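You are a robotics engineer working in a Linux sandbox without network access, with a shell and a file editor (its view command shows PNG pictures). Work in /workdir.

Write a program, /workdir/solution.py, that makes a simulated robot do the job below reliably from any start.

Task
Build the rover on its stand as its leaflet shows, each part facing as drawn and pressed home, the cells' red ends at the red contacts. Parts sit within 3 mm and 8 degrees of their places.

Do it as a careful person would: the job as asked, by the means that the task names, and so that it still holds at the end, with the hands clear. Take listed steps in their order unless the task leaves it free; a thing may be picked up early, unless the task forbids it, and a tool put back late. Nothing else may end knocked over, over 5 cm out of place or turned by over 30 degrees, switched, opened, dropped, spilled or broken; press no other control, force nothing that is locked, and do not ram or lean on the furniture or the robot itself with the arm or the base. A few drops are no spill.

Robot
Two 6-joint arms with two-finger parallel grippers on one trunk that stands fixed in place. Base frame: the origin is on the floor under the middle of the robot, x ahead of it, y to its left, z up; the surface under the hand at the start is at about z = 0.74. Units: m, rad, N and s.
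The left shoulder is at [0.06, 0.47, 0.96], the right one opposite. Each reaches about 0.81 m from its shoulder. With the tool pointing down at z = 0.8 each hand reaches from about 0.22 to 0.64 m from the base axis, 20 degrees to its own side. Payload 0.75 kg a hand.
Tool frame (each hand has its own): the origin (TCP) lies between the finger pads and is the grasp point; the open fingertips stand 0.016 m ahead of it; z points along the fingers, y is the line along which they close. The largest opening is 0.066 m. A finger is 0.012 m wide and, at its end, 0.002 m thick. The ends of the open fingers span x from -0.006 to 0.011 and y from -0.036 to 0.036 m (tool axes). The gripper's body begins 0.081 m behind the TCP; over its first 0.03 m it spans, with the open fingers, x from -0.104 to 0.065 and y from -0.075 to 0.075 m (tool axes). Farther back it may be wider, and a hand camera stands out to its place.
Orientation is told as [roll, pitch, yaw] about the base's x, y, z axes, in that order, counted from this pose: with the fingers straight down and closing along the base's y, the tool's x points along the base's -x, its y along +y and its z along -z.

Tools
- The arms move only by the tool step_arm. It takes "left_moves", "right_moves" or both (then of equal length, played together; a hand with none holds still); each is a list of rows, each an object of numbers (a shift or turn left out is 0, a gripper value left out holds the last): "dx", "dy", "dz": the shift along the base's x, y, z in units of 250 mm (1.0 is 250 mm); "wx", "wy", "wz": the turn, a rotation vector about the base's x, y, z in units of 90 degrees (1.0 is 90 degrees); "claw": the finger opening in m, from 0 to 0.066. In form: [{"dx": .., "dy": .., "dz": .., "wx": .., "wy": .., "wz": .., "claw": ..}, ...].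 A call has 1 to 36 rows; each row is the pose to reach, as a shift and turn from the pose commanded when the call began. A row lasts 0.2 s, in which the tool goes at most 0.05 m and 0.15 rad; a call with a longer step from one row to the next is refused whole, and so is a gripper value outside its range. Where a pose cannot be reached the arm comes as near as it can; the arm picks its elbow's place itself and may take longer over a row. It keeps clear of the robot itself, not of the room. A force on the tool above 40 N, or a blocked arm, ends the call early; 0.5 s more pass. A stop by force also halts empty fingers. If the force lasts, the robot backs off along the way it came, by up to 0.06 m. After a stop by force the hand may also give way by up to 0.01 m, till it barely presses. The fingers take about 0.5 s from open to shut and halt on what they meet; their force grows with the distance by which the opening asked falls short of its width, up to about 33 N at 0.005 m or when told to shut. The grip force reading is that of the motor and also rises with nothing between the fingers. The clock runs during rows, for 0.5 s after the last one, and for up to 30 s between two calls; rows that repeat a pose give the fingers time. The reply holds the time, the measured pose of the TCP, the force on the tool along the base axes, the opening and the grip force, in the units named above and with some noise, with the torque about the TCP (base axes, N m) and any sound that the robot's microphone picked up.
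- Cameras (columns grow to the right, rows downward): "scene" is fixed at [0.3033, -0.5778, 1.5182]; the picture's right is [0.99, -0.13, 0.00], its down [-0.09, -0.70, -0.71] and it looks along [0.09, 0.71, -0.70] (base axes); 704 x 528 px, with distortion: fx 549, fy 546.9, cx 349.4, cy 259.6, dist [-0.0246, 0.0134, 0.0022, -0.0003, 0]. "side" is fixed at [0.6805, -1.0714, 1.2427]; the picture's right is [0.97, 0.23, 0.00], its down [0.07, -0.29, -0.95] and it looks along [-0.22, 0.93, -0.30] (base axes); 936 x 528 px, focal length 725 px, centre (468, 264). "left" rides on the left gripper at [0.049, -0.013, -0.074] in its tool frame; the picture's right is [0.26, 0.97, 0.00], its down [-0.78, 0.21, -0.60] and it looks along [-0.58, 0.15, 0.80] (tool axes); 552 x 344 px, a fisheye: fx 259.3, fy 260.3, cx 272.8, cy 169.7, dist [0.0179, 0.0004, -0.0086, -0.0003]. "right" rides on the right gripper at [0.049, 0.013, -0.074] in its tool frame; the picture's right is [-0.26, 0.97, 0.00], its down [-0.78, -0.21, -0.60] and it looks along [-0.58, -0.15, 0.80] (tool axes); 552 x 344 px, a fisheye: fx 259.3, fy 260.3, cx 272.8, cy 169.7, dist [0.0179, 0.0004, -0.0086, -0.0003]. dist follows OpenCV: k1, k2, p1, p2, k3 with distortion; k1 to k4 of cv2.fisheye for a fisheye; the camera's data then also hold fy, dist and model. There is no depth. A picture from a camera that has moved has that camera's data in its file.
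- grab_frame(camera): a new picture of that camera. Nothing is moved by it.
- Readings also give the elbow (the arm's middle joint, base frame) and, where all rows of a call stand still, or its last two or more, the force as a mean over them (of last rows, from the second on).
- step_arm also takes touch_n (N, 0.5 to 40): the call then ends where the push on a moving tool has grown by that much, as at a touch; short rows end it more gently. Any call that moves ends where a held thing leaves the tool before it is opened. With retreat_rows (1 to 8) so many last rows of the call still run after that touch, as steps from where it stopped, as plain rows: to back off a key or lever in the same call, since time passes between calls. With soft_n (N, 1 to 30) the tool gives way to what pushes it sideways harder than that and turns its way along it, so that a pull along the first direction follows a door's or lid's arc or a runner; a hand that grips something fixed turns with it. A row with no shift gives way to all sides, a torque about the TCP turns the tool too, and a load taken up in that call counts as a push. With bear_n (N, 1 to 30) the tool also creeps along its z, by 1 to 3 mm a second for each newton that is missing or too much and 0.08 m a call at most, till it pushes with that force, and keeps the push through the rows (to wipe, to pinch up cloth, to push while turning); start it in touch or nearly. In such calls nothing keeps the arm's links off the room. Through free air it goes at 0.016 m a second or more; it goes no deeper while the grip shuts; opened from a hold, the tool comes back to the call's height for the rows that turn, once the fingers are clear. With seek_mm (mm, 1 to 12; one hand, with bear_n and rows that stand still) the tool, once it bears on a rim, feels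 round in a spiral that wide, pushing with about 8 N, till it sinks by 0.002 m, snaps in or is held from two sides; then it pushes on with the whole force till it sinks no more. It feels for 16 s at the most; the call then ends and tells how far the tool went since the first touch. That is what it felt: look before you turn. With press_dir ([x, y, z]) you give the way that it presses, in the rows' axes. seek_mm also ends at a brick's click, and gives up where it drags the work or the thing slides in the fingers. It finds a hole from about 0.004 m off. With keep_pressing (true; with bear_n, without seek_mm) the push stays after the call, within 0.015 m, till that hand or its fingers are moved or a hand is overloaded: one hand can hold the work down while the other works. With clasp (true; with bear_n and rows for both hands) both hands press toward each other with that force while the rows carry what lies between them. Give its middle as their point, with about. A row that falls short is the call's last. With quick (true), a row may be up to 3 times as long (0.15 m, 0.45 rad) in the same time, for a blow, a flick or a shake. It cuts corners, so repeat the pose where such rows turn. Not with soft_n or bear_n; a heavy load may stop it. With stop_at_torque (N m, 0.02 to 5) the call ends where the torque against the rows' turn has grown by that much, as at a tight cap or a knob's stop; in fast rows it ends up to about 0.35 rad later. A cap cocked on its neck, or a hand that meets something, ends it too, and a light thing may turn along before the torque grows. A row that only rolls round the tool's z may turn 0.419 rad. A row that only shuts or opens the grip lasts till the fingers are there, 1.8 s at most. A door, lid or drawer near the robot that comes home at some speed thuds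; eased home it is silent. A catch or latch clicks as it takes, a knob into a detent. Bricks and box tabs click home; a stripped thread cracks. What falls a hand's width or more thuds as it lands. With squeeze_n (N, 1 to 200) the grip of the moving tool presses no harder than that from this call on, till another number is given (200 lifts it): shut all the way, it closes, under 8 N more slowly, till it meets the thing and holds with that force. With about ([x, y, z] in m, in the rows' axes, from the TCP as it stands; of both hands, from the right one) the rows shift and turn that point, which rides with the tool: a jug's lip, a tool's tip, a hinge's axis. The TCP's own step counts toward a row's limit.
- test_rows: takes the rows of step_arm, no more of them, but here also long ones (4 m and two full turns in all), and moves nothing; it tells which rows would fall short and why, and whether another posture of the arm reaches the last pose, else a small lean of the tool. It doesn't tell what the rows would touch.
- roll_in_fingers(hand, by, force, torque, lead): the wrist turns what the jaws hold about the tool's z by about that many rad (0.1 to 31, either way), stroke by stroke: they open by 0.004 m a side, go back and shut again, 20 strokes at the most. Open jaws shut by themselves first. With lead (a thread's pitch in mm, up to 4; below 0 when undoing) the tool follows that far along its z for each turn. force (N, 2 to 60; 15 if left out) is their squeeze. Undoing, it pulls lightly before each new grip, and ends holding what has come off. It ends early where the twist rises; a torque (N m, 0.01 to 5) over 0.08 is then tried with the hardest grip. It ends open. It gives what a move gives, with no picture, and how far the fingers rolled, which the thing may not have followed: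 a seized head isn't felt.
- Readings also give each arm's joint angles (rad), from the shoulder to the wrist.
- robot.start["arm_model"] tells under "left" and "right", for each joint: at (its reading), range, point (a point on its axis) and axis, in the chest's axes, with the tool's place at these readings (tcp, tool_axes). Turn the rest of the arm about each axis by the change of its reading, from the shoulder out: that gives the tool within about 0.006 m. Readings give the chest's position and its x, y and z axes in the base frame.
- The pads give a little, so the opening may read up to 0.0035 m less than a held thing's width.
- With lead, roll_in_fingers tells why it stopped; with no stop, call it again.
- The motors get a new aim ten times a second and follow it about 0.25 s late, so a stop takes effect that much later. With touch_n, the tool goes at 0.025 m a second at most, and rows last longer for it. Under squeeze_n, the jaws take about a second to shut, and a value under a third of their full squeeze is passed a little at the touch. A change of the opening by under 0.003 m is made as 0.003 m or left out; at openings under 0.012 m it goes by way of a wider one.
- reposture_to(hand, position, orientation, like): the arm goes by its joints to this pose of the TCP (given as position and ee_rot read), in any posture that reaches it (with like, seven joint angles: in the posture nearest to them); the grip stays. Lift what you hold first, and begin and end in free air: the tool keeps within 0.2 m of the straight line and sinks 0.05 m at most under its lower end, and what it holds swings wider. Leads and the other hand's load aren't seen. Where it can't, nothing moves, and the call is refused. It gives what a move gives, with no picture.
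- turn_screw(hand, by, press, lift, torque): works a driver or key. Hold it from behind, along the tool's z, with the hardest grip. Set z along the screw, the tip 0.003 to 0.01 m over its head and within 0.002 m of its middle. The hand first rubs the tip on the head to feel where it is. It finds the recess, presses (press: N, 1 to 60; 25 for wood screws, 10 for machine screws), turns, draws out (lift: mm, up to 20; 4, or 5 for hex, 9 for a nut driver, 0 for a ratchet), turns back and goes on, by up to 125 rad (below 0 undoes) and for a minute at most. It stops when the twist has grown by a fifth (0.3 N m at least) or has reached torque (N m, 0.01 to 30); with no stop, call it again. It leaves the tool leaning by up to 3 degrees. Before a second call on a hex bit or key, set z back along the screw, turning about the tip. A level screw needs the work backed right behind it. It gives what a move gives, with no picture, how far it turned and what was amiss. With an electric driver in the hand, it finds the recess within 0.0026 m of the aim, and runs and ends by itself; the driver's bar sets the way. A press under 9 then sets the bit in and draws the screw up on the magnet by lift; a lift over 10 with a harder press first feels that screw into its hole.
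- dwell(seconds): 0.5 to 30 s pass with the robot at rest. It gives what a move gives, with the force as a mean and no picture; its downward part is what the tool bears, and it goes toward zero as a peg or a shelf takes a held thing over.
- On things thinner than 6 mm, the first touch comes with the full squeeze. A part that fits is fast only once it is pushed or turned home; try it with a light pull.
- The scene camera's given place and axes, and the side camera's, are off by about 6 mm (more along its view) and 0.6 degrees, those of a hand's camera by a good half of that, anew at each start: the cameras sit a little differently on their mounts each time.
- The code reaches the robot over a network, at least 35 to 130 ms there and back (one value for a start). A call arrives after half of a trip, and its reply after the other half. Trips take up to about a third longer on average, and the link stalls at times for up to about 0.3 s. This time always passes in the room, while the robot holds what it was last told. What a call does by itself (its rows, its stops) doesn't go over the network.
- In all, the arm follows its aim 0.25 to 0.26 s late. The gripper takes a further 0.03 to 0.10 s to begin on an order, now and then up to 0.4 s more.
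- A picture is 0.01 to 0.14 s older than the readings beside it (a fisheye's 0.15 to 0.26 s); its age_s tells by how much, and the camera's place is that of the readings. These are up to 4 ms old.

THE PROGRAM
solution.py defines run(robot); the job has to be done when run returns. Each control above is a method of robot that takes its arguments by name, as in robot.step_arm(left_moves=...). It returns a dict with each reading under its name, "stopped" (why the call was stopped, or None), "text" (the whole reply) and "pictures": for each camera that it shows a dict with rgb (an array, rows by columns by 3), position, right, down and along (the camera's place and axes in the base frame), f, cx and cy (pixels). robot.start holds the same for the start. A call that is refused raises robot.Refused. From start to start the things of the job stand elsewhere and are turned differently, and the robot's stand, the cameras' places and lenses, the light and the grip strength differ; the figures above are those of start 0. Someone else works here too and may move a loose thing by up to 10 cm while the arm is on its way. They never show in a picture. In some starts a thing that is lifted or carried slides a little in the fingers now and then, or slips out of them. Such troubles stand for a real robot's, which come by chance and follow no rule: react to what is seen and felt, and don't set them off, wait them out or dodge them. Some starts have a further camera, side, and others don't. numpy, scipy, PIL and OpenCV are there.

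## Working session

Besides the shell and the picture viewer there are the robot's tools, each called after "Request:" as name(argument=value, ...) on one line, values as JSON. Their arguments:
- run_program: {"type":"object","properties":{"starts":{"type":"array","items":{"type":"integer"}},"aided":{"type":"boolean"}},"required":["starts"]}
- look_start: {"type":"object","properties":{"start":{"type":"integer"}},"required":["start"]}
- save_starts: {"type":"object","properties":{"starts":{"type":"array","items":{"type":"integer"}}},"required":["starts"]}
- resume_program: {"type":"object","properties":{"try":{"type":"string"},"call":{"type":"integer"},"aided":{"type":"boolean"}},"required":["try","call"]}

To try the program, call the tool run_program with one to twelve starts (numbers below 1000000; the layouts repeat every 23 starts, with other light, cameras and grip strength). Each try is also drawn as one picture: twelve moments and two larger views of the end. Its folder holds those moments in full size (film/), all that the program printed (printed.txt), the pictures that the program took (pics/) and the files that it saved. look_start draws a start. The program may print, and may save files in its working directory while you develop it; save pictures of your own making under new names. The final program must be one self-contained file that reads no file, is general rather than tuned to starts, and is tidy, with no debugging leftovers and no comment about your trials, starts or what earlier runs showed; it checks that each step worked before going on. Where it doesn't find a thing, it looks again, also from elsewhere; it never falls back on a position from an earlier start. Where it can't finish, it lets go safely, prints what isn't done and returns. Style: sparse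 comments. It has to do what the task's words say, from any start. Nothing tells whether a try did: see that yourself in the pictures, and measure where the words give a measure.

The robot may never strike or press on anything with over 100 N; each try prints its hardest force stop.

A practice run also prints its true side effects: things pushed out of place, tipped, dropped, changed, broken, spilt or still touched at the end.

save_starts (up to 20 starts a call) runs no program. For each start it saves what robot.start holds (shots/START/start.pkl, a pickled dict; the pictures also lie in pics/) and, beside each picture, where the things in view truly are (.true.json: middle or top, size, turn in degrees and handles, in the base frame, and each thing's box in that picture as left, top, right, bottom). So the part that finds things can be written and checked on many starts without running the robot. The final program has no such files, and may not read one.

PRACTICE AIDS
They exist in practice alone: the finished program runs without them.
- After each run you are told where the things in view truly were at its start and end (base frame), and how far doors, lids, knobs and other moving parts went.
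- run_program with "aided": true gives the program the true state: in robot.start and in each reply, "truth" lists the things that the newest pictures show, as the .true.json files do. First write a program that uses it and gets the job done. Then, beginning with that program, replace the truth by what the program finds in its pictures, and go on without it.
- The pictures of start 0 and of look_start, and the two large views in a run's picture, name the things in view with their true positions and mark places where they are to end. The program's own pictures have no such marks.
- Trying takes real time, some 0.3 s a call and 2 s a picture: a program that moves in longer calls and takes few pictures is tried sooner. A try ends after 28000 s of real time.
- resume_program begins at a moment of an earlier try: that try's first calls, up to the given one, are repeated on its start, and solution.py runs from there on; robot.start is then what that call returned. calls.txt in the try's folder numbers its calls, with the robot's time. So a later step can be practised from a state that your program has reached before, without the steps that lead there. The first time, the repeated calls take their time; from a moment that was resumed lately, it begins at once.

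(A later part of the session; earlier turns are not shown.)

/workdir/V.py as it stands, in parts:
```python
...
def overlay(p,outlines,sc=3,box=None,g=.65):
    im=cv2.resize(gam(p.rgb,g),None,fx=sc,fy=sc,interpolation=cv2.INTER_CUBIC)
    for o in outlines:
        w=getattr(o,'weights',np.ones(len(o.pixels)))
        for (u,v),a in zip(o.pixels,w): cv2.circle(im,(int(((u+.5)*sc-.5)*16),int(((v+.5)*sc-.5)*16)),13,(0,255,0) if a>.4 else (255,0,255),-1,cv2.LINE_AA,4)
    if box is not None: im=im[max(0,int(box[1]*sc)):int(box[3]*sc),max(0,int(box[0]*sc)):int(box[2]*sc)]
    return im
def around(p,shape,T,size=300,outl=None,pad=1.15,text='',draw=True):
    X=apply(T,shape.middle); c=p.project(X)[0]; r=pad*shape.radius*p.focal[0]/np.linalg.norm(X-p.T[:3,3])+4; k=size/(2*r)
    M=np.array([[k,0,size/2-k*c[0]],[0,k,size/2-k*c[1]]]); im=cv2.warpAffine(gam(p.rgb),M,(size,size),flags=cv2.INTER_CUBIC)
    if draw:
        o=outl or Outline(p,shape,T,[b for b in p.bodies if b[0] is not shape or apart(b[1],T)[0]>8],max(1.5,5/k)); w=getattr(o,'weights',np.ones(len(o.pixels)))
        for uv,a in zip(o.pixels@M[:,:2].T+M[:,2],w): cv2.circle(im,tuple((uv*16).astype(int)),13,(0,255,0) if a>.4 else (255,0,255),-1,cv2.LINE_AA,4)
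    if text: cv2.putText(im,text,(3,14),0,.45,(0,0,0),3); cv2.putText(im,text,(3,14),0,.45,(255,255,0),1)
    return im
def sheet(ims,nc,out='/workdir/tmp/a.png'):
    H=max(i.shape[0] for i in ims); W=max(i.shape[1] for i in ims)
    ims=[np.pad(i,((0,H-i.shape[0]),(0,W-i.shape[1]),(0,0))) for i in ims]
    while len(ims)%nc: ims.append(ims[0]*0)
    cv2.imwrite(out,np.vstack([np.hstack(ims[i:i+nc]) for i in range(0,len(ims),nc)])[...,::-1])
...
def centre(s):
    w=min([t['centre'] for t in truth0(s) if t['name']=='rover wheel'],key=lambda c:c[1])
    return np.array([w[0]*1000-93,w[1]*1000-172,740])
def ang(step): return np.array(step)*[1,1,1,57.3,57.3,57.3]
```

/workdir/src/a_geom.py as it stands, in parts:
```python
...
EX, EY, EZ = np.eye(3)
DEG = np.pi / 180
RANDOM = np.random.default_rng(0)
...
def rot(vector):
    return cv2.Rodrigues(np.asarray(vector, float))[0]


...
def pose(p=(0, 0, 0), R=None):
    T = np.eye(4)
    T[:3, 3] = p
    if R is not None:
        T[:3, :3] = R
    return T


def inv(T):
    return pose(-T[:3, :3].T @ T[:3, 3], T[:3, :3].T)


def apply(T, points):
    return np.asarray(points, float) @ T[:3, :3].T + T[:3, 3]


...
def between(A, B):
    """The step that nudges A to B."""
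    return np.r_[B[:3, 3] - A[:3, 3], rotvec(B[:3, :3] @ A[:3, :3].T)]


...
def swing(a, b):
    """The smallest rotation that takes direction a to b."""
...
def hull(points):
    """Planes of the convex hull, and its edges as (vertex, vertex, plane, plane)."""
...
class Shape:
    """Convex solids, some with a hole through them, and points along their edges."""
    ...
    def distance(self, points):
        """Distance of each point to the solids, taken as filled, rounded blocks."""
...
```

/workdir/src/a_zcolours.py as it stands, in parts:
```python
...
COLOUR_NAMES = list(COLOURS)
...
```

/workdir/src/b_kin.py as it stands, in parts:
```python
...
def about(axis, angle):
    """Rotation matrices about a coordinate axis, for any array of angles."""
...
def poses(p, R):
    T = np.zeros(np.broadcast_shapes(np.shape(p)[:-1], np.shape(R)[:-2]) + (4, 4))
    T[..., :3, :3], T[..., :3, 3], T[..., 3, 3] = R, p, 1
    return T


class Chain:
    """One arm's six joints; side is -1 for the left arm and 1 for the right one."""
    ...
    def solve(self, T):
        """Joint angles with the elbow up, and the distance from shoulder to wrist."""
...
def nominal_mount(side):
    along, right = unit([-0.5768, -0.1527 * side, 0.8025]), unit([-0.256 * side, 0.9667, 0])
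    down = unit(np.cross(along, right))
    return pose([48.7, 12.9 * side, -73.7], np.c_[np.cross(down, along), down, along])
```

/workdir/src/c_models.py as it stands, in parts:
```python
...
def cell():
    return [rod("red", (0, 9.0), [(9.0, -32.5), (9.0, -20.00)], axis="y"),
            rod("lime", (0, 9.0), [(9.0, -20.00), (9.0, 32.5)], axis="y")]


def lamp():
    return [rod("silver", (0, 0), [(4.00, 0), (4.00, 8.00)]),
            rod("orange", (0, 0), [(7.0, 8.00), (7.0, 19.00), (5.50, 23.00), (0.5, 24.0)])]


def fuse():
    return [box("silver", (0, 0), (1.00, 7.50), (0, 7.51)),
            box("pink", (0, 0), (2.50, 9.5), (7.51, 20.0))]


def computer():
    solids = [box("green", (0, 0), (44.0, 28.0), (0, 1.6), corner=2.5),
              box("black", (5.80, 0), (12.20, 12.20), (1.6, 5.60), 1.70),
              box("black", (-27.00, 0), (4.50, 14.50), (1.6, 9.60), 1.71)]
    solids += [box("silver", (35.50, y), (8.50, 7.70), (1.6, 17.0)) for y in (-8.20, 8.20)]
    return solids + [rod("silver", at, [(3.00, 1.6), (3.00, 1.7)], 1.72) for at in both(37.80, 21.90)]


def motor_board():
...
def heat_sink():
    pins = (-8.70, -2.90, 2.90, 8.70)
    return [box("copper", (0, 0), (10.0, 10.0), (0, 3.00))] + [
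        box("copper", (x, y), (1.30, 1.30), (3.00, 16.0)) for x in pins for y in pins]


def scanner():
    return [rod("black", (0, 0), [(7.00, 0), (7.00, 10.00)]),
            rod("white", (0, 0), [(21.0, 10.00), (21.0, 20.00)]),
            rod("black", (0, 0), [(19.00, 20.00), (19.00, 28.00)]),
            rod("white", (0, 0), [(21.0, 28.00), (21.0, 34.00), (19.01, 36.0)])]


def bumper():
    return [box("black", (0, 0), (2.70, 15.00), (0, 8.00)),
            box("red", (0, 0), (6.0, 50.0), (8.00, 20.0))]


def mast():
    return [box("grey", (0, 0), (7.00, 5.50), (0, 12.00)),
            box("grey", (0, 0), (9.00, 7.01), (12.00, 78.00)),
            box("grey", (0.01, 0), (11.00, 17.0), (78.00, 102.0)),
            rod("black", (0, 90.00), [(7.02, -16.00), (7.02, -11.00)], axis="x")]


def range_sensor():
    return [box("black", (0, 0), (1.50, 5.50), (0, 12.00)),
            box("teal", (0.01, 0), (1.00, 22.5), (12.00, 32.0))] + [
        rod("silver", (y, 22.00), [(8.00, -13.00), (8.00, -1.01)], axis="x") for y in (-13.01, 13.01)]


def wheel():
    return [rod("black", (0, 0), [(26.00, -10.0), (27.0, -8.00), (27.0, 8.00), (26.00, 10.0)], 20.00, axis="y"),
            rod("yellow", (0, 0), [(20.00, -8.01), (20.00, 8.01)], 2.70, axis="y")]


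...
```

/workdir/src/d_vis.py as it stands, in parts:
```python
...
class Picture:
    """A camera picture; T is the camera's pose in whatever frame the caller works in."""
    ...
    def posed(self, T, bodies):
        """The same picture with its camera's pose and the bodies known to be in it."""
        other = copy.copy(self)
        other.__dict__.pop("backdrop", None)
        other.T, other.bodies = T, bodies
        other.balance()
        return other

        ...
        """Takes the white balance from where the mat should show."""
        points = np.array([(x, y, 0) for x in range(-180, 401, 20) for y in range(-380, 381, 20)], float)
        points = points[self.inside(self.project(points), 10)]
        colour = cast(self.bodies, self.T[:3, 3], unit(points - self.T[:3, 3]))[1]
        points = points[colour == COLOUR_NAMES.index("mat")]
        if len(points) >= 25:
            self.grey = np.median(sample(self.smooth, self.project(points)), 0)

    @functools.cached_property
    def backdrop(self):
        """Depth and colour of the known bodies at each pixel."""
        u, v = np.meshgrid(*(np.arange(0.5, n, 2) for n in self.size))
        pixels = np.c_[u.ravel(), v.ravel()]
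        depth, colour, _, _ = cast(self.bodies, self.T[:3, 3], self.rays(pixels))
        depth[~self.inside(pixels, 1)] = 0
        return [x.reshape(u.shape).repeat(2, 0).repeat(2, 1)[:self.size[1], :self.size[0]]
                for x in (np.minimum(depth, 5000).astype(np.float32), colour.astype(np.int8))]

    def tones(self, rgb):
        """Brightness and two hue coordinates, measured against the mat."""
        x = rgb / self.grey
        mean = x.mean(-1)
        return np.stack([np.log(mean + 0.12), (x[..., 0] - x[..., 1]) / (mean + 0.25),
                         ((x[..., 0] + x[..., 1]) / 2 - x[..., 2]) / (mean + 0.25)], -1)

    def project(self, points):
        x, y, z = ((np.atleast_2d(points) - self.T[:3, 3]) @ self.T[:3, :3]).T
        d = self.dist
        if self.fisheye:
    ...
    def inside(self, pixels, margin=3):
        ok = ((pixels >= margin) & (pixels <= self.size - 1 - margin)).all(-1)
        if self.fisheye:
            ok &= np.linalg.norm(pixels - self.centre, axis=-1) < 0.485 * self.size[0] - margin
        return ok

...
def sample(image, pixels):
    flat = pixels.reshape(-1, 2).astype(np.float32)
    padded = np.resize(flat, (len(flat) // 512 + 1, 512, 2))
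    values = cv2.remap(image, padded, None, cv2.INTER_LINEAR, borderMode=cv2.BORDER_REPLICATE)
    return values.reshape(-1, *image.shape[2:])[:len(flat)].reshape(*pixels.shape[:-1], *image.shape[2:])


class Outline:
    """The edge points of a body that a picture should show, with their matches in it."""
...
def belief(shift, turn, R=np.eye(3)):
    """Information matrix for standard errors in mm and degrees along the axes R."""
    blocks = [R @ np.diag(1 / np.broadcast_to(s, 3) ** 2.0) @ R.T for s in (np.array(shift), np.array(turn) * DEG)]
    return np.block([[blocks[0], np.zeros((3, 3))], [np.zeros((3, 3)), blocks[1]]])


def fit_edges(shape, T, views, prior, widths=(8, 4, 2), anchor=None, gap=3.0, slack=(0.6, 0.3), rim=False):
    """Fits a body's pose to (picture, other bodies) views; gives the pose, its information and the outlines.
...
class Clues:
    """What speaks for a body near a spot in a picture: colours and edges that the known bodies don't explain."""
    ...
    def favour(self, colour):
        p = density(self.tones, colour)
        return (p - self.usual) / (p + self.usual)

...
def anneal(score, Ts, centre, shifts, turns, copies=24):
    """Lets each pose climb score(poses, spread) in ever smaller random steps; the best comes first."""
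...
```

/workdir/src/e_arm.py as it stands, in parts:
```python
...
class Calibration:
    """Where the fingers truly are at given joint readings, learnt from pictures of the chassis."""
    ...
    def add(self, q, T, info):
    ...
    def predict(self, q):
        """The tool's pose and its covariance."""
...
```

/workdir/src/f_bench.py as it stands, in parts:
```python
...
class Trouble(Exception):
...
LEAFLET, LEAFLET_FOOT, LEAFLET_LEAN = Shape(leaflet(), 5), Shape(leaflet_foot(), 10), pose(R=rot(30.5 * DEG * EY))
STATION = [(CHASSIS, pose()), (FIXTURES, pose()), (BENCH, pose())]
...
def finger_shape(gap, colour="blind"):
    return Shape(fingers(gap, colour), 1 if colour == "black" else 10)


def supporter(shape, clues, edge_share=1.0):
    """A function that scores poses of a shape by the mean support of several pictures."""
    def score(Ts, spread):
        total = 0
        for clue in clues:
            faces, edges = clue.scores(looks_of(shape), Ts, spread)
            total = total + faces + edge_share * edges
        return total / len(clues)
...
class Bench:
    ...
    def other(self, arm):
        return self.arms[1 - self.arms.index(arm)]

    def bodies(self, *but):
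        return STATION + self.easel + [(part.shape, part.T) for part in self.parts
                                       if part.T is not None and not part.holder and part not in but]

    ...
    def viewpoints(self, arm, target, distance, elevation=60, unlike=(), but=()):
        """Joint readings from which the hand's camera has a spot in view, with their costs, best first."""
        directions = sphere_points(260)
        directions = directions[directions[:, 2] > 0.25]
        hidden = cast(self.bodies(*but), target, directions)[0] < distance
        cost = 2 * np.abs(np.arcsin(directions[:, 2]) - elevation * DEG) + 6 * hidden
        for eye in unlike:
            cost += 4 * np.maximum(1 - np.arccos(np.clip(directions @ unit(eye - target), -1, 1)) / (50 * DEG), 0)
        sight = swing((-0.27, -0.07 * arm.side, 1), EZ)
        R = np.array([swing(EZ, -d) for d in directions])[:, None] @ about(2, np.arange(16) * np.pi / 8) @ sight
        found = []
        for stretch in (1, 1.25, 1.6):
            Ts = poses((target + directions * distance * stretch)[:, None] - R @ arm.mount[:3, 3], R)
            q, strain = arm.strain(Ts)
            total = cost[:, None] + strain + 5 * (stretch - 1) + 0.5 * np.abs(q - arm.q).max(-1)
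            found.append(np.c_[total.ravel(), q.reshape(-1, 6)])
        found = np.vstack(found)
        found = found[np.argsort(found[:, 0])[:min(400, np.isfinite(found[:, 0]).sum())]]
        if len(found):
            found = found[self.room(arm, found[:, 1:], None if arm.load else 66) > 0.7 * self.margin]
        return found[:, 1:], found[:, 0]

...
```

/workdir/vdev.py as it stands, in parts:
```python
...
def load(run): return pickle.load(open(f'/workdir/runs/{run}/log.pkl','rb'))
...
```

Request:
run_program(starts=[0,4,13,20], aided=true)

```text
start 0: the program ran to its end; ended at 232 s after 131 calls; force stops 0; side effects: rv scanner on the floor; picture: runs/010_start0/film.png
truly, at the start (base frame, m): rover wheel middle [0.555, 0.439, 0.771], turned 0.0 degrees; rover wheel middle [0.555, 0.393, 0.771], turned 0.0 degrees; rover wheel middle [0.555, 0.347, 0.771], turned 0.0 degrees; rover wheel middle [0.555, 0.301, 0.771], turned 0.0 degrees; rover cell middle [0.347, 0.29, 0.753], turned -90.0 degrees; rover cell middle [0.387, 0.29, 0.753], turned -90.0 degrees; rover computer middle [0.407, 0.452, 0.755], turned -121.0 degrees; rover heat sink middle [0.475, 0.059, 0.748], turned -136.0 degrees; motor board middle [0.412, 0.023, 0.752], turned 110.0 degrees; rover fuse middle [0.473, -0.225, 0.743], turned -89.0 degrees; rover lamp middle [0.302, 0.065, 0.752], turned 10.0 degrees; rover lamp middle [0.639, -0.219, 0.752], turned 109.0 degrees; laser scanner middle [0.288, 0.163, 0.758], turned 95.0 degrees; camera mast middle [0.439, -0.124, 0.751], turned -9.0 degrees; range sensor middle [0.324, -0.044, 0.747], turned 17.0 degrees; rover bumper middle [0.33, -0.179, 0.75], turned -114.0 degrees
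truly, at the end (base frame, m): rover wheel middle [0.555, 0.439, 0.771], turned 0.0 degrees; rover wheel middle [0.555, 0.393, 0.771], turned 0.0 degrees; rover wheel middle [0.555, 0.347, 0.771], turned 0.0 degrees; rover wheel middle [0.555, 0.301, 0.771], turned 0.0 degrees; rover cell middle [0.347, 0.29, 0.753], turned -90.0 degrees; rover cell middle [0.387, 0.29, 0.753], turned -90.0 degrees; rover computer middle [0.407, 0.452, 0.755], turned -121.0 degrees; rover heat sink middle [0.475, 0.059, 0.748], turned -136.0 degrees; motor board middle [0.411, 0.021, 0.752], turned 110.0 degrees; rover fuse middle [0.473, -0.225, 0.743], turned -89.0 degrees; rover lamp middle [0.302, 0.065, 0.752], turned 10.0 degrees; rover lamp middle [0.639, -0.219, 0.752], turned 109.0 degrees; laser scanner middle [0.251, 0.621, 0.018], turned 16.0 degrees; camera mast middle [0.439, -0.124, 0.751], turned -9.0 degrees; range sensor middle [0.324, -0.044, 0.747], turned 17.0 degrees; rover bumper middle [0.33, -0.179, 0.75], turned -114.0 degrees
setup t 43.9 cpu 6.1 [4, 4] [255.  61.   0.]
range sensor no place to look from
end t 231.7 cpu 13.9 [10, 21]

start 4: the program ran to its end; ended at 227 s after 133 calls; force stops 0; side effects: cl red tipped; cl blue tipped; cl red was pushed out of place; cl blue was pushed out of place; picture: runs/010_start4/film.png
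truly, at the start (base frame, m): rover wheel middle [0.505, 0.239, 0.771], turned 0.0 degrees; rover wheel middle [0.505, 0.193, 0.771], turned 0.0 degrees; rover wheel middle [0.505, 0.147, 0.771], turned 0.0 degrees; rover wheel middle [0.505, 0.101, 0.771], turned 0.0 degrees; rover cell middle [0.297, 0.09, 0.753], turned -90.0 degrees; rover cell middle [0.337, 0.09, 0.753], turned -90.0 degrees; rover computer middle [0.305, 0.189, 0.756], turned -23.0 degrees; rover heat sink middle [0.432, 0.084, 0.748], turned 22.0 degrees; motor board middle [0.662, -0.378, 0.752], turned -84.0 degrees; rover fuse middle [0.417, -0.437, 0.743], turned 12.0 degrees; rover lamp middle [0.518, -0.341, 0.756], turned 157.0 degrees; rover lamp middle [0.572, -0.339, 0.752], turned -24.0 degrees; laser scanner middle [0.296, -0.18, 0.758], turned 123.0 degrees; camera mast middle [0.33, -0.424, 0.749], turned -36.0 degrees; range sensor middle [0.364, -0.345, 0.747], turned -23.0 degrees; rover bumper middle [0.361, -0.234, 0.75], turned -88.0 degrees
truly, at the end (base frame, m): rover wheel middle [0.505, 0.239, 0.771], turned 0.0 degrees; rover wheel middle [0.505, 0.193, 0.771], turned 0.0 degrees; rover wheel middle [0.505, 0.147, 0.771], turned 0.0 degrees; rover wheel middle [0.505, 0.101, 0.771], turned 0.0 degrees; rover cell middle [0.297, 0.09, 0.753], turned -90.0 degrees; rover cell middle [0.337, 0.09, 0.753], turned -90.0 degrees; rover computer middle [0.305, 0.189, 0.756], turned -23.0 degrees; rover heat sink middle [0.432, 0.084, 0.748], turned 22.0 degrees; motor board middle [0.662, -0.378, 0.752], turned -84.0 degrees; rover fuse middle [0.417, -0.437, 0.743], turned 12.0 degrees; rover lamp middle [0.435, -0.319, 0.747], turned 20.0 degrees; rover lamp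 middle [0.572, -0.339, 0.752], turned -24.0 degrees; laser scanner middle [0.296, -0.18, 0.758], turned 123.0 degrees; camera mast middle [0.33, -0.424, 0.749], turned -36.0 degrees; range sensor middle [0.364, -0.345, 0.747], turned -23.0 degrees; rover bumper middle [0.361, -0.234, 0.75], turned -88.0 degrees
setup t 43.1 cpu 6.0 [4, 4] [173.  66.   0.]
rover computer no place to look from
rover computer no place to look from
rover computer no place to look from
end t 227.2 cpu 14.7 [14, 15]

start 13: the program ran to its end; ended at 228 s after 129 calls; force stops 0; side effects: none; picture: runs/010_start13/film.png
truly, at the start (base frame, m): rover wheel middle [0.555, 0.339, 0.771], turned 0.0 degrees; rover wheel middle [0.555, 0.293, 0.771], turned 0.0 degrees; rover wheel middle [0.555, 0.247, 0.771], turned 0.0 degrees; rover wheel middle [0.555, 0.201, 0.771], turned 0.0 degrees; rover cell middle [0.347, 0.19, 0.753], turned -90.0 degrees; rover cell middle [0.387, 0.19, 0.753], turned -90.0 degrees; rover computer middle [0.552, 0.418, 0.748], turned -154.0 degrees; rover heat sink middle [0.458, 0.236, 0.748], turned 124.0 degrees; motor board middle [0.438, -0.308, 0.749], turned 177.0 degrees; rover fuse middle [0.31, 0.03, 0.743], turned 148.0 degrees; rover lamp middle [0.663, -0.207, 0.752], turned -27.0 degrees; rover lamp middle [0.487, -0.328, 0.752], turned -123.0 degrees; laser scanner middle [0.331, -0.309, 0.758], turned 1.0 degrees; camera mast middle [0.633, 0.057, 0.749], turned -101.0 degrees; range sensor middle [0.589, -0.218, 0.75], turned 16.0 degrees; rover bumper middle [0.519, -0.092, 0.746], turned -76.0 degrees
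truly, at the end (base frame, m): rover wheel middle [0.555, 0.339, 0.771], turned 0.0 degrees; rover wheel middle [0.555, 0.293, 0.771], turned 0.0 degrees; rover wheel middle [0.555, 0.247, 0.771], turned 0.0 degrees; rover wheel middle [0.555, 0.201, 0.771], turned 0.0 degrees; rover cell middle [0.347, 0.19, 0.753], turned -90.0 degrees; rover cell middle [0.387, 0.19, 0.753], turned -90.0 degrees; rover computer middle [0.552, 0.418, 0.748], turned -154.0 degrees; rover heat sink middle [0.458, 0.236, 0.748], turned 124.0 degrees; motor board middle [0.438, -0.308, 0.749], turned 177.0 degrees; rover fuse middle [0.31, 0.03, 0.743], turned 148.0 degrees; rover lamp middle [0.663, -0.207, 0.752], turned -27.0 degrees; rover lamp middle [0.487, -0.328, 0.752], turned -123.0 degrees; laser scanner middle [0.331, -0.309, 0.758], turned 1.0 degrees; camera mast middle [0.633, 0.057, 0.749], turned -101.0 degrees; range sensor middle [0.589, -0.218, 0.75], turned 16.0 degrees; rover bumper middle [0.519, -0.092, 0.746], turned -76.0 degrees
setup t 45.4 cpu 6.1 [4, 4] [264.  19.   0.]
end t 228.2 cpu 14.2 [13, 15]

start 20: the program ran to its end; ended at 239 s after 128 calls; force stops 0; side effects: none; picture: runs/010_start20/film.png
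truly, at the start (base frame, m): rover wheel middle [0.555, 0.189, 0.771], turned 0.0 degrees; rover wheel middle [0.555, 0.143, 0.771], turned 0.0 degrees; rover wheel middle [0.555, 0.097, 0.771], turned 0.0 degrees; rover wheel middle [0.555, 0.051, 0.771], turned 0.0 degrees; rover cell middle [0.347, 0.04, 0.753], turned -90.0 degrees; rover cell middle [0.387, 0.04, 0.753], turned -90.0 degrees; rover computer middle [0.431, 0.236, 0.748], turned -78.0 degrees; rover heat sink middle [0.508, -0.22, 0.748], turned 137.0 degrees; motor board middle [0.493, 0.013, 0.752], turned 128.0 degrees; rover fuse middle [0.303, -0.213, 0.743], turned -151.0 degrees; rover lamp middle [0.696, -0.404, 0.752], turned 6.0 degrees; rover lamp middle [0.277, -0.255, 0.752], turned 177.0 degrees; laser scanner middle [0.302, -0.043, 0.758], turned -23.0 degrees; camera mast middle [0.402, -0.24, 0.749], turned 33.0 degrees; range sensor middle [0.492, -0.409, 0.749], turned -62.0 degrees; rover bumper middle [0.59, -0.191, 0.75], turned 148.0 degrees
truly, at the end (base frame, m): rover wheel middle [0.555, 0.189, 0.771], turned 0.0 degrees; rover wheel middle [0.555, 0.143, 0.771], turned 0.0 degrees; rover wheel middle [0.555, 0.097, 0.771], turned 0.0 degrees; rover wheel middle [0.555, 0.051, 0.771], turned 0.0 degrees; rover cell middle [0.347, 0.04, 0.753], turned -90.0 degrees; rover cell middle [0.387, 0.04, 0.753], turned -90.0 degrees; rover computer middle [0.431, 0.236, 0.748], turned -78.0 degrees; rover heat sink middle [0.508, -0.22, 0.748], turned 137.0 degrees; motor board middle [0.493, 0.013, 0.752], turned 128.0 degrees; rover fuse middle [0.303, -0.213, 0.743], turned -151.0 degrees; rover lamp middle [0.696, -0.404, 0.752], turned 6.0 degrees; rover lamp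 middle [0.277, -0.255, 0.752], turned 177.0 degrees; laser scanner middle [0.302, -0.043, 0.758], turned -23.0 degrees; camera mast middle [0.402, -0.24, 0.749], turned 33.0 degrees; range sensor middle [0.498, -0.407, 0.747], turned -65.0 degrees; rover bumper middle [0.59, -0.191, 0.75], turned 148.0 degrees
setup t 48.5 cpu 6.1 [4, 4] [247. -34.   0.]
end t 238.4 cpu 13.5 [12, 20]
```

```bash
cd /workdir && cat >> V.py <<'E'
class Replay:
    def __init__(s,run):
        D=s.D=pickle.load(open(f'/workdir/runs/{run}/log.pkl','rb')); s.log=D['log']; s.n=int(run.split('start')[1]); s.c=centre(s.n); s.cal=[]
        for k,a in enumerate(D['arms']):
            c=Calibration(Chain(2*k-1,a['shoulder'],a['heading'])); S=a['sightings']; c.add(*S[0]); c.sightings=list(S[:-1]); c.add(*S[-1]); c.add(*c.sightings.pop()); s.cal.append(c)
        T=D['easel']; s.fixed=STATION+[(LEAFLET,T),(LEAFLET_FOOT,T@inv(LEAFLET_LEAN))]
        s.racked=[(CELL,pose((-114.8+40*k,160.9,4))) for k in range(2)]+[(WHEEL,pose((93.5,172+46*k,31))) for k in range(4)]
    def pic(s,i,extra=[]):
        e=s.log[i]; p=Picture(e['data']); tools=[c.predict(q)[0] for c,q in zip(s.cal,e['q'])]
        k={'left':0,'right':1}.get(e['cam']); T=s.D['scene'] if k is None else tools[k]@s.D['arms'][k]['mount']
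        return p.posed(T,s.fixed+s.racked+extra+[(finger_shape(round(g) or -2),t) for g,t in zip(e['gap'],tools)])
CELL,WHEEL=Shape(cell()),Shape(wheel())
E
cat > tmp/t6.py <<'E'
exec(open('/workdir/V.py').read())
ims=[]
for run in sys.argv[1:]:
    R=Replay(run)
    for k,c in enumerate(R.cal):
        S=c.sightings; E=[]
        for i in range(len(S)):
            d=Calibration(c.chain); d.offsets=c.offsets.copy(); d.sightings=S[:i]+S[i+1:]; d.add(*d.sightings.pop()); T,C=d.predict(S[i][0]); r=between(T,S[i][1]); Cc=C+np.linalg.inv(S[i][2]+belief(50,20))+np.linalg.inv(belief(.2,.08)); E.append(np.r_[ang(r),r@np.linalg.solve(Cc,r)])
        E=np.array(E); print(run,k,'off',c.offsets/DEG,'mount',ang(between(nominal_mount(2*k-1),R.D['arms'][k]['mount']))[:3],'loo',np.sqrt((E[:,:6]**2).mean(0)),'chi',np.median(E[:,6]).round(1),E[:,6].max().round(1))
R=Replay(sys.argv[1])
for i in (1,5,9,10,11,12,13,14,15):
    p=R.pic(i); ims.append(overlay(p,[Outline(p,*b,[o for o in p.bodies if o is not b],4) for b in p.bodies[:-2]],1.2))
sheet(ims,3)
E
python tmp/t6.py 010_start13 010_start0 010_start4 010_start20
```

```text
010_start13 0 off [-0.84 -0.41 -0.08  2.79 -0.35 -2.41] mount [-1.39 -2.17 -2.84] loo [0.45 0.38 0.45 0.14 0.14 0.13] chi 0.4 1.5
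010_start13 1 off [-0.76 -0.31  0.34  2.85  1.71  2.08] mount [ 0.32 -2.5  -2.99] loo [0.26 0.43 0.46 0.13 0.12 0.09] chi 0.3 1.0
010_start0 0 off [-0.07 -0.39 -0.08  0.93 -0.74  1.34] mount [ 1.52  3.19 -5.31] loo [0.27 0.28 0.5  0.11 0.14 0.07] chi 0.4 0.9
010_start0 1 off [ 0.39 -0.11  0.18 -2.69  3.73  2.73] mount [-0.04  4.05 -1.2 ] loo [0.46 0.48 0.68 0.14 0.17 0.12] chi 0.8 2.3
010_start4 0 off [-0.6  -0.22  0.1   2.27  0.65 -3.17] mount [ 2.39 -3.96 -0.93] loo [0.34 0.35 0.34 0.15 0.1  0.09] chi 0.3 0.6
010_start4 1 off [-0.81 -0.15 -0.62  2.52  2.92  5.3 ] mount [ 2.61 -0.81 -1.47] loo [0.44 0.58 0.66 0.11 0.16 0.09] chi 0.4 1.9
010_start20 0 off [ 0.06 -0.17 -0.1   0.12 -0.05  1.14] mount [-0.46 -1.57 -2.99] loo [0.3  0.25 0.48 0.14 0.15 0.04] chi 0.2 1.1
010_start20 1 off [ 0.93 -0.43  0.43 -3.33 -0.37  1.52] mount [-2.21  0.26  1.5 ] loo [0.29 0.24 0.44 0.12 0.11 0.09] chi 0.4 1.0
```

View /workdir/tmp/a.png

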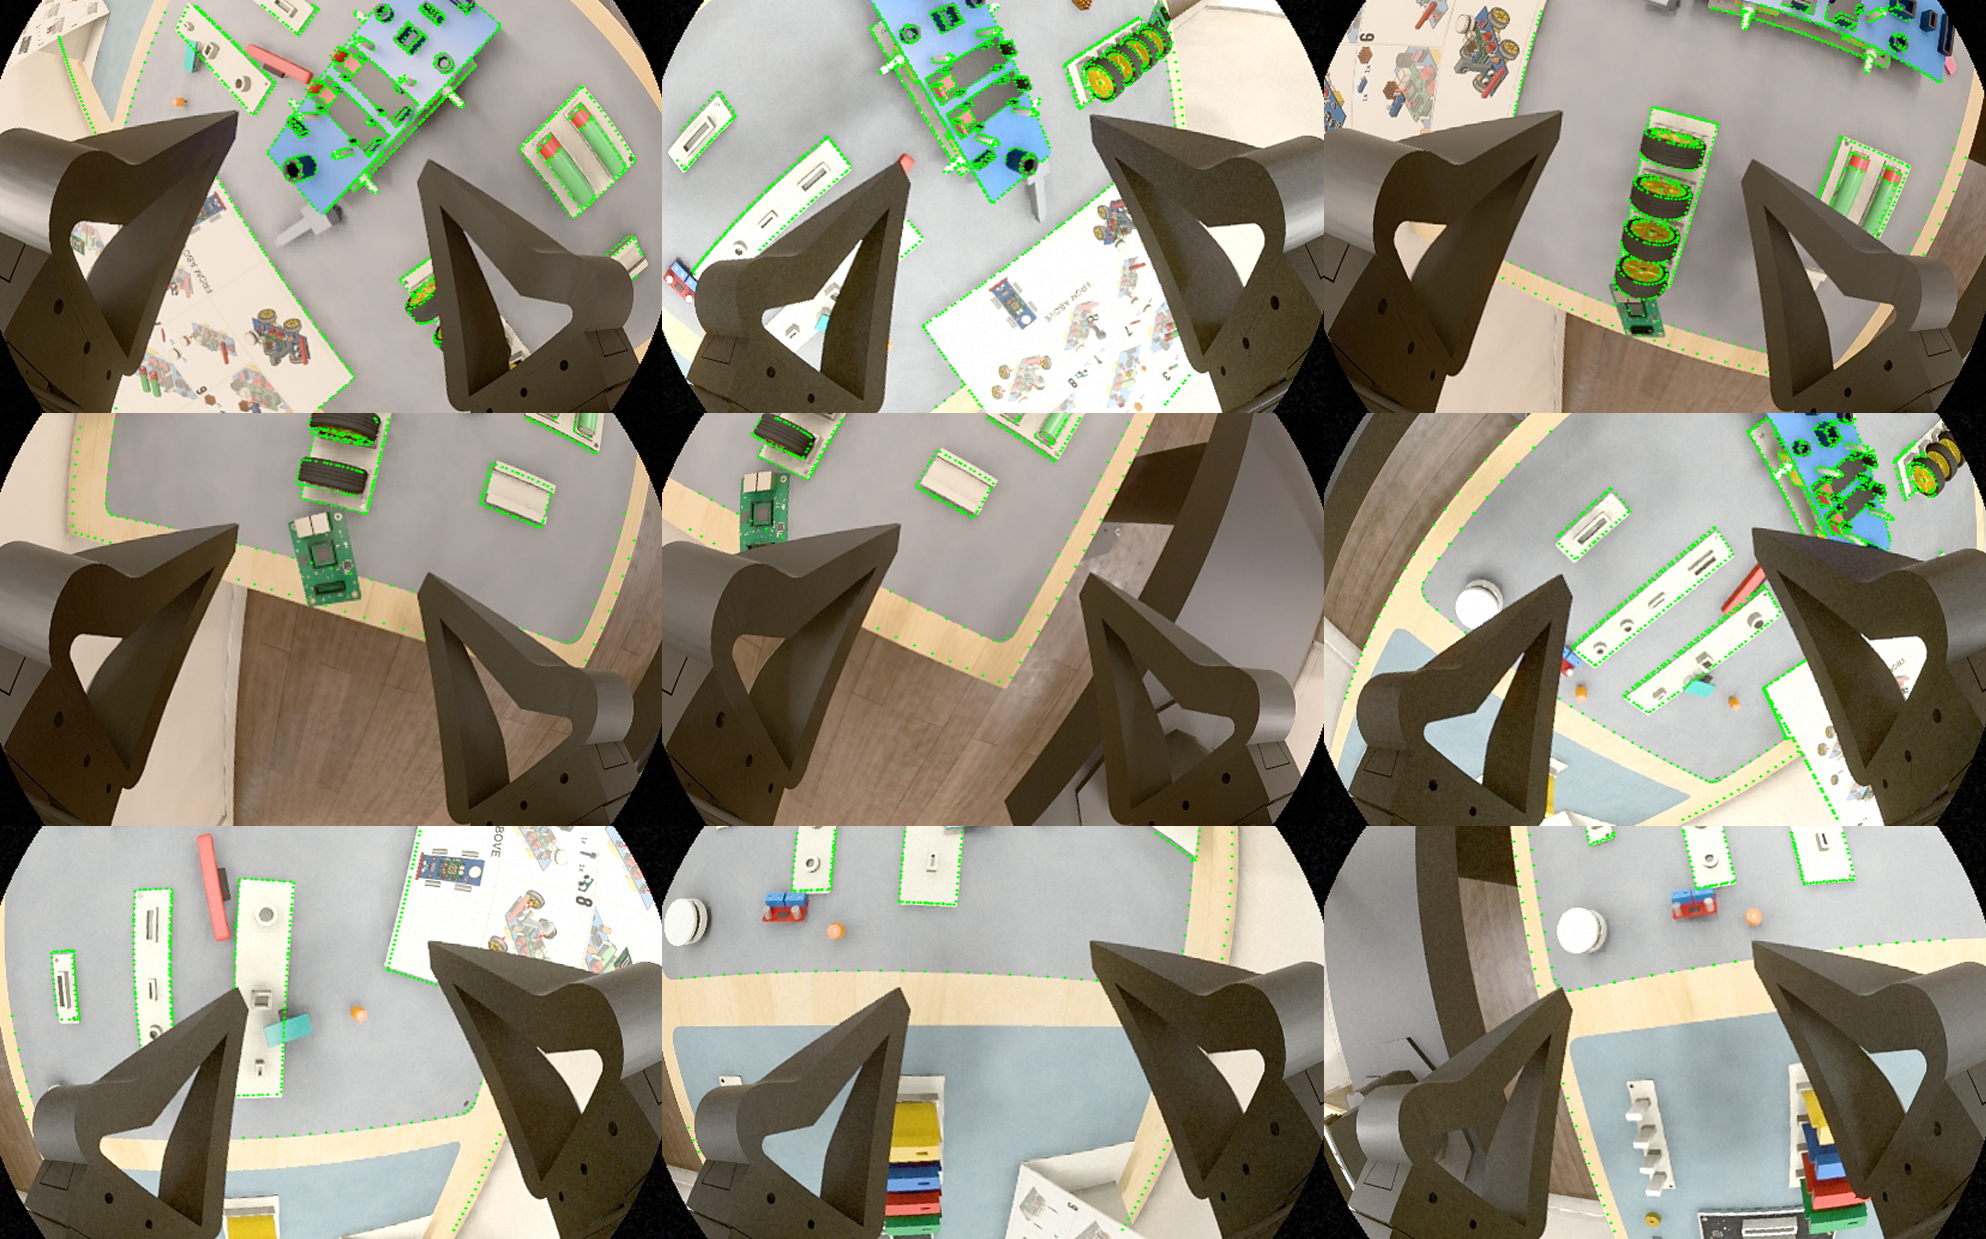

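```bash
cd /workdir && sed -i 's/swing((-0.27, -0.07 \* arm.side, 1), EZ)/swing((-0.36, -0.1 * arm.side, 1), EZ)/' src/f_bench.py && cat > src/g_parts.py <<'E'


# ---------------------------------------------------------------- parts

class Kind:
    """A kind of part: its shape, telling colours, symmetry about an axis and resting poses."""

    def __init__(self, solids, keys, turns=1, axis=EZ, flips=False):
        self.shape, self.keys, self.axis, self.round = Shape(solids, 0.7), keys, axis, turns > 4
        shape = self.shape
        self.symmetries = np.array([pose(shape.middle, rot(axis * 2 * np.pi * k / turns) @ flip) @ pose(-shape.middle)
                                    for flip in [np.eye(3), rot(EZ * np.pi)][:1 + flips] for k in range(turns)])
        self.skin = shape.points[np.argsort(shape.lot)[:70]]
        self.corners = shape.vertices[ConvexHull(shape.vertices).vertices]
        mass = shape.halves.prod(1)
        self.centre = mass @ shape.centres / mass.sum()
        planes = hull(self.corners)[0]
        heights = -(planes[:, :3] @ self.centre + planes[:, 3])
        self.downs = np.array([n for n, h in zip(planes[:, :3], heights) if (planes[:, :3] @ n * h - heights).max() < 1e-3])
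        self.rests = []
        for down in self.downs:
            if all((self.symmetries[:, :3, :3] @ down @ R[2]).min() > -0.98 for R in self.rests):
                self.rests.append(swing(down, -EZ))

    def lowest(self, Ts):
        return (Ts[..., 2, :3] @ self.corners.T).min(-1) + Ts[..., 2, 3]

    def laid(self, R, spot, floor=0.0):
        """Poses with the given rotations, their middle over a spot and their lowest point on a floor."""
        Ts = poses(spot - R @ self.shape.middle, R)
        Ts[..., 2, 3] += floor - self.lowest(Ts)
        return Ts

    def unrest(self, Ts):
        """How far poses are from lying flat on the mat, from 0 to 1."""
        tilt = np.arccos(np.clip((-Ts[:, 2, :3] @ self.downs.T).max(1), -1, 1))
        return 1 - np.exp(-(tilt / (10 * DEG)) ** 2 - (self.lowest(Ts) / 5) ** 2)

    def gap(self, A, B):
        """Shift of the middle and turn from pose A to pose B, symmetry aside."""
        traces = np.einsum("ij,kij->k", A[:3, :3].T @ B[:3, :3], self.symmetries[:, :3, :3])
        turn = np.arccos(np.clip((traces.max() - 1) / 2, -1, 1))
        if self.round:
            cosine = (A[:3, :3] @ self.axis) @ (B[:3, :3] @ self.axis)
            turn = np.arccos(min(1, abs(cosine) if len(self.symmetries) > 24 else max(cosine, -1)))
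        return np.linalg.norm(apply(A, self.shape.middle) - apply(B, self.shape.middle)), turn

    def distinct(self, Ts, count, shift, turn):
        kept = []
        for T in Ts:
            if len(kept) < count and all((np.array(self.gap(K, T)) > (shift, turn * DEG)).any() for K in kept):
                kept.append(T)
        return np.array(kept)

    def spots(self, pictures, taken, count):
        """Places where the pictures agree on this kind's colours, or on unexplained edges; best first."""
        x, y = np.meshgrid(np.arange(-220, 341, 4.0), np.arange(-480, 441, 4.0), indexing="ij")
        best, height = np.zeros(x.shape), np.zeros(x.shape)
        maps = [picture.hint(self.keys) for picture in pictures]
        for z in (5, 15, 30, 66, 92):
            points = np.c_[x.ravel(), y.ravel(), np.full(x.size, z)]
            index = np.flatnonzero((np.abs(points[:, :2]) < (125, 60)).all(1) | (z < 50))
            total, weight = np.zeros(x.size), np.zeros(x.size)
            for picture, hint in zip(pictures, maps):
                pixels, reach = picture.project(points[index]), np.linalg.norm(points[index] - picture.T[:3, 3], axis=1)
                shown = picture.inside(pixels) & (sample(picture.backdrop[0], pixels) > reach - 15)
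                w = shown * np.minimum(picture.focal[0] / reach, 1)
                total[index] += w * np.sqrt(sample(hint, pixels))
                weight[index] += w
            value = (total / (weight + 0.4)).reshape(x.shape) ** 2 * (1 - z / 400)
            for shape, T in taken:
                near = np.flatnonzero(np.linalg.norm(points - apply(T, shape.middle), axis=1) < shape.radius + 10)
                value.flat[near[shape.distance(apply(inv(T), points[near])) < 8]] = 0
            value = cv2.GaussianBlur(value, (0, 0), self.shape.radius / 16 + 0.3)
            best, height = np.maximum(best, value), np.where(value > best, z, height)
        found, top = [], best.max()
        while len(found) < count and best.max() > max(0.2 * top, 0.003):
            k = best.argmax()
            found.append(np.array([x.flat[k], y.flat[k], height.flat[k]]))
            best[np.hypot(x - x.flat[k], y - y.flat[k]) < self.shape.radius + 8] = 0
        return found

    def scorer(self, pictures, spot, reach):
        clues = [Clues(picture, spot, self.shape.radius + reach) for picture in pictures]
        support = supporter(self.shape, clues, 1.0 if self.keys else 2.0)
        return lambda Ts, spread: (support(Ts, spread) - 0.12 * self.unrest(Ts)
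                                   - 0.05 * np.maximum(-self.lowest(Ts) - 2 - spread / 2, 0))

    def guesses(self, score, spot, doubt, known=()):
        """Likely poses of a loose part whose middle is about doubt mm from a spot; the best comes first."""
        R = (about(2, np.arange(36) * 10 * DEG)[:, None] @ np.array(self.rests)).reshape(-1, 3, 3)
        R = np.concatenate([np.resize(R, (1300, 3, 3)), Rotation.random(900, random_state=RANDOM).as_matrix()])
        Ts = self.laid(R, spot + RANDOM.normal(size=(len(R), 3)) * doubt * 0.6)
        lift = np.maximum(spot[2] - Ts[:, 2, :3] @ self.shape.middle - Ts[:, 2, 3], 0)
        Ts[:, 2, 3] += lift * (RANDOM.random(len(Ts)) < 0.4)
        size = max(2.5, self.shape.radius / 6)
        Ts = self.distinct(Ts[np.argsort(-score(Ts, max(size, doubt / 2)))[:200]], 14, 2.5 * size, 28)
        Ts = np.concatenate([Ts, np.reshape(known, (-1, 4, 4))])
        turn = min(14, 400 / self.shape.radius)
        Ts = anneal(score, Ts, self.shape.middle, size * np.array([1, 0.8, 0.6, 0.5]), turn * np.array([1, 0.8, 0.6, 0.5]))[0]
        return anneal(score, self.distinct(Ts, 6, size, 15), self.shape.middle, size * np.array([0.5, 0.4, 0.3, 0.2, 0.15]),
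                      turn * np.array([0.5, 0.4, 0.3, 0.2, 0.15]), 36)


KINDS = {
    "cell": Kind(cell(), ("lime",), 24, EY),
    "lamp": Kind(lamp(), ("orange",), 24),
    "fuse": Kind(fuse(), ("pink",), 2),
    "computer": Kind(computer(), ("green",)),
    "motor board": Kind(motor_board(), ("red", "blue")),
    "heat sink": Kind(heat_sink(), ("copper",), 4),
    "scanner": Kind(scanner(), ("white",), 24),
    "bumper": Kind(bumper(), ("red",), 2),
    "mast": Kind(mast(), ()),
    "range sensor": Kind(range_sensor(), ("teal",)),
    "wheel": Kind(wheel(), ("yellow",), 24, EY, True),
}


class Part:
    def __init__(self, name):
        self.name, self.kind = name, KINDS[name]
        self.shape, self.skin = self.kind.shape, self.kind.skin
        self.T = self.holder = self.grip = None
E
python - <<'E'
s=open('/workdir/src/d_vis.py').read()
s=s.replace('''    def tones(self, rgb):''','''    @functools.cached_property
    def clues(self):
        return Clues(self, self.T[:3, 3] + self.T[:3, 2], 1000)

    def hint(self, colours):
        """Where the picture shows these colours, or without any, edges, that nothing known explains."""
        if colours:
            return np.max([self.clues.favour(COLOUR_NAMES.index(c)) for c in colours], 0).clip(0)
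        edges = np.linalg.norm(cv2.GaussianBlur(self.clues.edges, (0, 0), 1.5), axis=2)
        plain = (self.clues.favour(COLOUR_NAMES.index("grey")) > -0.7) & (self.backdrop[1] >= 0)
        return cv2.GaussianBlur((edges - 0.15).clip(0) * plain, (0, 0), 3)

    def tones(self, rgb):''')
s=s.replace('''        other.__dict__.pop("backdrop", None)
''','''        for cached in ("backdrop", "clues"):
            vars(other).pop(cached, None)
''')
open('/workdir/src/d_vis.py','w').write(s)
E
cat >> V.py <<'E'
NAMES={'rover computer':'computer','rover heat sink':'heat sink','motor board':'motor board','rover fuse':'fuse','rover lamp':'lamp','laser scanner':'scanner','camera mast':'mast','range sensor':'range sensor','rover bumper':'bumper','rover wheel':'wheel','rover cell':'cell'}
def groups(R):
    G={}
    for i,e in enumerate(R.log):
        if isinstance(e['tag'],tuple) and e['tag'][0] in NAMES: G.setdefault((NAMES[e['tag'][0]],tuple(e['tag'][1])),[]).append(i)
    return G
E
cat > tmp/t7.py <<'E'
exec(open('/workdir/V.py').read())
print({k:len(v.rests) for k,v in KINDS.items()})
out=[]; ims=[]
for run in sys.argv[1:]:
    R=Replay(run)
    for (name,X),idx in groups(R).items():
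        K=KINDS[name]; X=np.array(X); P=[R.pic(i) for i in idx]; t=time.time()
        sc=K.scorer(P,X,15); Ts,s=K.guesses(sc,X,5); t1=time.time()-t
        T,info,os=fit_edges(K.shape,Ts[0],[(p,p.bodies) for p in P],belief(3,6),(6,4,2),gap=2)
        print(run[4:],name,apply(T,K.shape.middle)-X,'tilt %.0f'%(np.arccos(T[2,2])/DEG),s[:3],'w',np.array([o.weights.mean() for o in os]),'t %.1f %.1f'%(t1,time.time()-t))
        out.append((name,run,idx,T)); ims.append((name,around(P[0],K.shape,T,220,os[0],text=f'{len(out)-1} {run[9:]} {name}')))
pickle.dump(out,open('tmp/fits.pkl','wb')); sheet([i for _,i in sorted(ims,key=lambda x:x[0])],8)
E
python tmp/t7.py 010_start13 010_start0 010_start4 010_start20
```

```text
{'cell': 3, 'lamp': 3, 'fuse': 4, 'computer': 3, 'motor board': 7, 'heat sink': 3, 'scanner': 4, 'bumper': 4, 'mast': 6, 'range sensor': 5, 'wheel': 2}
start13 lamp [-1.15 -0.02  2.64] tilt 1 [0.81] w [0.74 0.74 0.73] t 0.6 0.6
start13 scanner [-1.49  0.17  2.27] tilt 0 [0.64] w [0.68 0.64 0.62] t 0.7 0.8
start13 motor board [-1.19  0.38  5.61] tilt 35 [1.38 0.99 0.25] w [0.42 0.46 0.42] t 0.9 1.0
start13 range sensor [-1.75 -0.61  3.68] tilt 84 [1.16 1.07 1.02] w [0.55 0.47 0.6 ] t 0.8 0.9
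start13 lamp [-1.76 -0.35  2.2 ] tilt 1 [0.86] w [0.77 0.74 0.68] t 0.4 0.5
start13 bumper [0.21 0.32 1.45] tilt 94 [1.51 1.21 1.16] w [0.75 0.55 0.71] t 0.9 0.9
start13 fuse [-0.84 -1.37  2.15] tilt 88 [1.56 1.42 1.41] w [0.52 0.65 0.49] t 0.7 0.8
start13 mast [ 0.04 -0.94  2.39] tilt 82 [0.63 0.48 0.47] w [0.53 0.44 0.45] t 1.0 1.0
start13 heat sink [-0.28 -2.27  2.17] tilt 1 [1.87 1.18 1.16] w [0.48 0.42 0.42] t 1.1 1.2
start13 computer [-0.16 -2.38  3.67] tilt 0 [1.53 0.47 0.28] w [0.46 0.51 0.48] t 1.1 1.2
start0 fuse [-0.67 -0.05  2.09] tilt 87 [1.51 1.51 1.5 ] w [0.47 0.51 0.62] t 0.6 0.6
start0 lamp [-2.07 -0.02  2.33] tilt 1 [0.84] w [0.73 0.75 0.64] t 0.4 0.4
start0 bumper [-1.4   0.43 -0.54] tilt 0 [1.44 1.2  1.1 ] w [0.75 0.71 0.53] t 0.7 0.7
start0 mast [-0.73  2.32  2.05] tilt 85 [0.55 0.54 0.43] w [0.49 0.47 0.5 ] t 0.6 0.7
start0 range sensor [-1.95  0.93  4.9 ] tilt 90 [1.17 1.16 0.88] w [0.42 0.58] t 0.5 0.5
start0 motor board [ 0.06 -1.09  4.26] tilt 90 [0.9  0.73 0.39] w [0.55 0.49 0.54] t 0.7 0.8
start0 heat sink [-0.45 -0.15  2.23] tilt 1 [1.68 1.2  1.17] w [0.56 0.38 0.31] t 0.6 0.7
start0 lamp [ 0.25 -0.92  1.74] tilt 1 [0.85] w [0.76 0.74 0.69] t 0.4 0.5
start0 scanner [-0.81 -1.1   1.43] tilt 0 [0.27 0.13 0.12] w [0.64 0.68 0.19] t 0.5 0.6
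start0 computer [ 0.71 -2.13  2.41] tilt 14 [1.13 0.64 0.63] w [0.42 0.5  0.42] t 0.7 0.9
start4 fuse [-1.28  1.08  1.77] tilt 85 [1.53 1.5  1.49] w [0.47 0.58 0.54] t 0.6 0.6
start4 mast [0.13 1.14 0.6 ] tilt 82 [0.58 0.4  0.35] w [0.44 0.38 0.5 ] t 0.6 0.7
start4 motor board [-2.41  0.3   4.91] tilt 90 [1.06 0.8  0.62] w [0.53 0.49 0.36] t 0.6 0.7
start4 range sensor [-0.28  0.68  3.93] tilt 88 [1.05 0.83 0.7 ] w [0.4  0.63 0.38] t 0.6 0.7
start4 lamp [-1.35  0.07  2.05] tilt 1 [0.72 0.63 0.63] w [0.75 0.75 0.73] t 0.5 0.5
start4 lamp [-0.7   0.13  2.34] tilt 1 [0.87] w [0.75 0.67 0.64] t 0.3 0.4
start4 bumper [-0.54  1.36  0.72] tilt 0 [1.48 1.33 1.24] w [0.81 0.5  0.61] t 0.6 0.6
start4 scanner [-0.81 -0.41  2.03] tilt 0 [0.41] w [0.56 0.59 0.56] t 0.4 0.5
start4 heat sink [-1.25 -1.88  1.9 ] tilt 0 [2.11 1.34 1.28] w [0.46 0.44 0.5 ] t 0.5 0.6
start20 range sensor [-0.6   1.5   4.29] tilt 78 [0.46 0.35 0.34] w [0.6  0.42 0.13] t 0.6 0.7
start20 lamp [-1.75  0.37  1.68] tilt 1 [0.84 0.81] w [0.76 0.76 0.66] t 0.4 0.4
start20 lamp [-0.44 -0.42  1.42] tilt 2 [0.66] w [0.65 0.67 0.74] t 0.4 0.4
start20 mast [-0.51  0.41  1.75] tilt 83 [0.69 0.52 0.51] w [0.47 0.43 0.37] t 0.7 0.7
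start20 heat sink [-1.08 -0.64  2.29] tilt 0 [1.54 1.24 1.02] w [0.4  0.36 0.46] t 0.5 0.6
start20 fuse [ 0.18 -1.1   2.03] tilt 88 [1.6 1.6 1.5] w [0.44 0.63 0.56] t 0.6 0.6
start20 bumper [-1.22  0.85  0.97] tilt 1 [1.31 1.14 1.13] w [0.47 0.55 0.64] t 0.7 0.8
start20 scanner [-0.44 -2.06  2.42] tilt 0 [0.37 0.13] w [0.6  0.65 0.68] t 0.5 0.5
start20 motor board [ 0.03 -1.68  3.06] tilt 90 [0.94 0.81 0.35] w [0.57 0.37 0.38] t 0.6 0.7
start20 computer [-0.55 -2.64  2.7 ] tilt 0 [1.62 0.39 0.35] w [0.52 0.4  0.49] t 0.6 0.7
```

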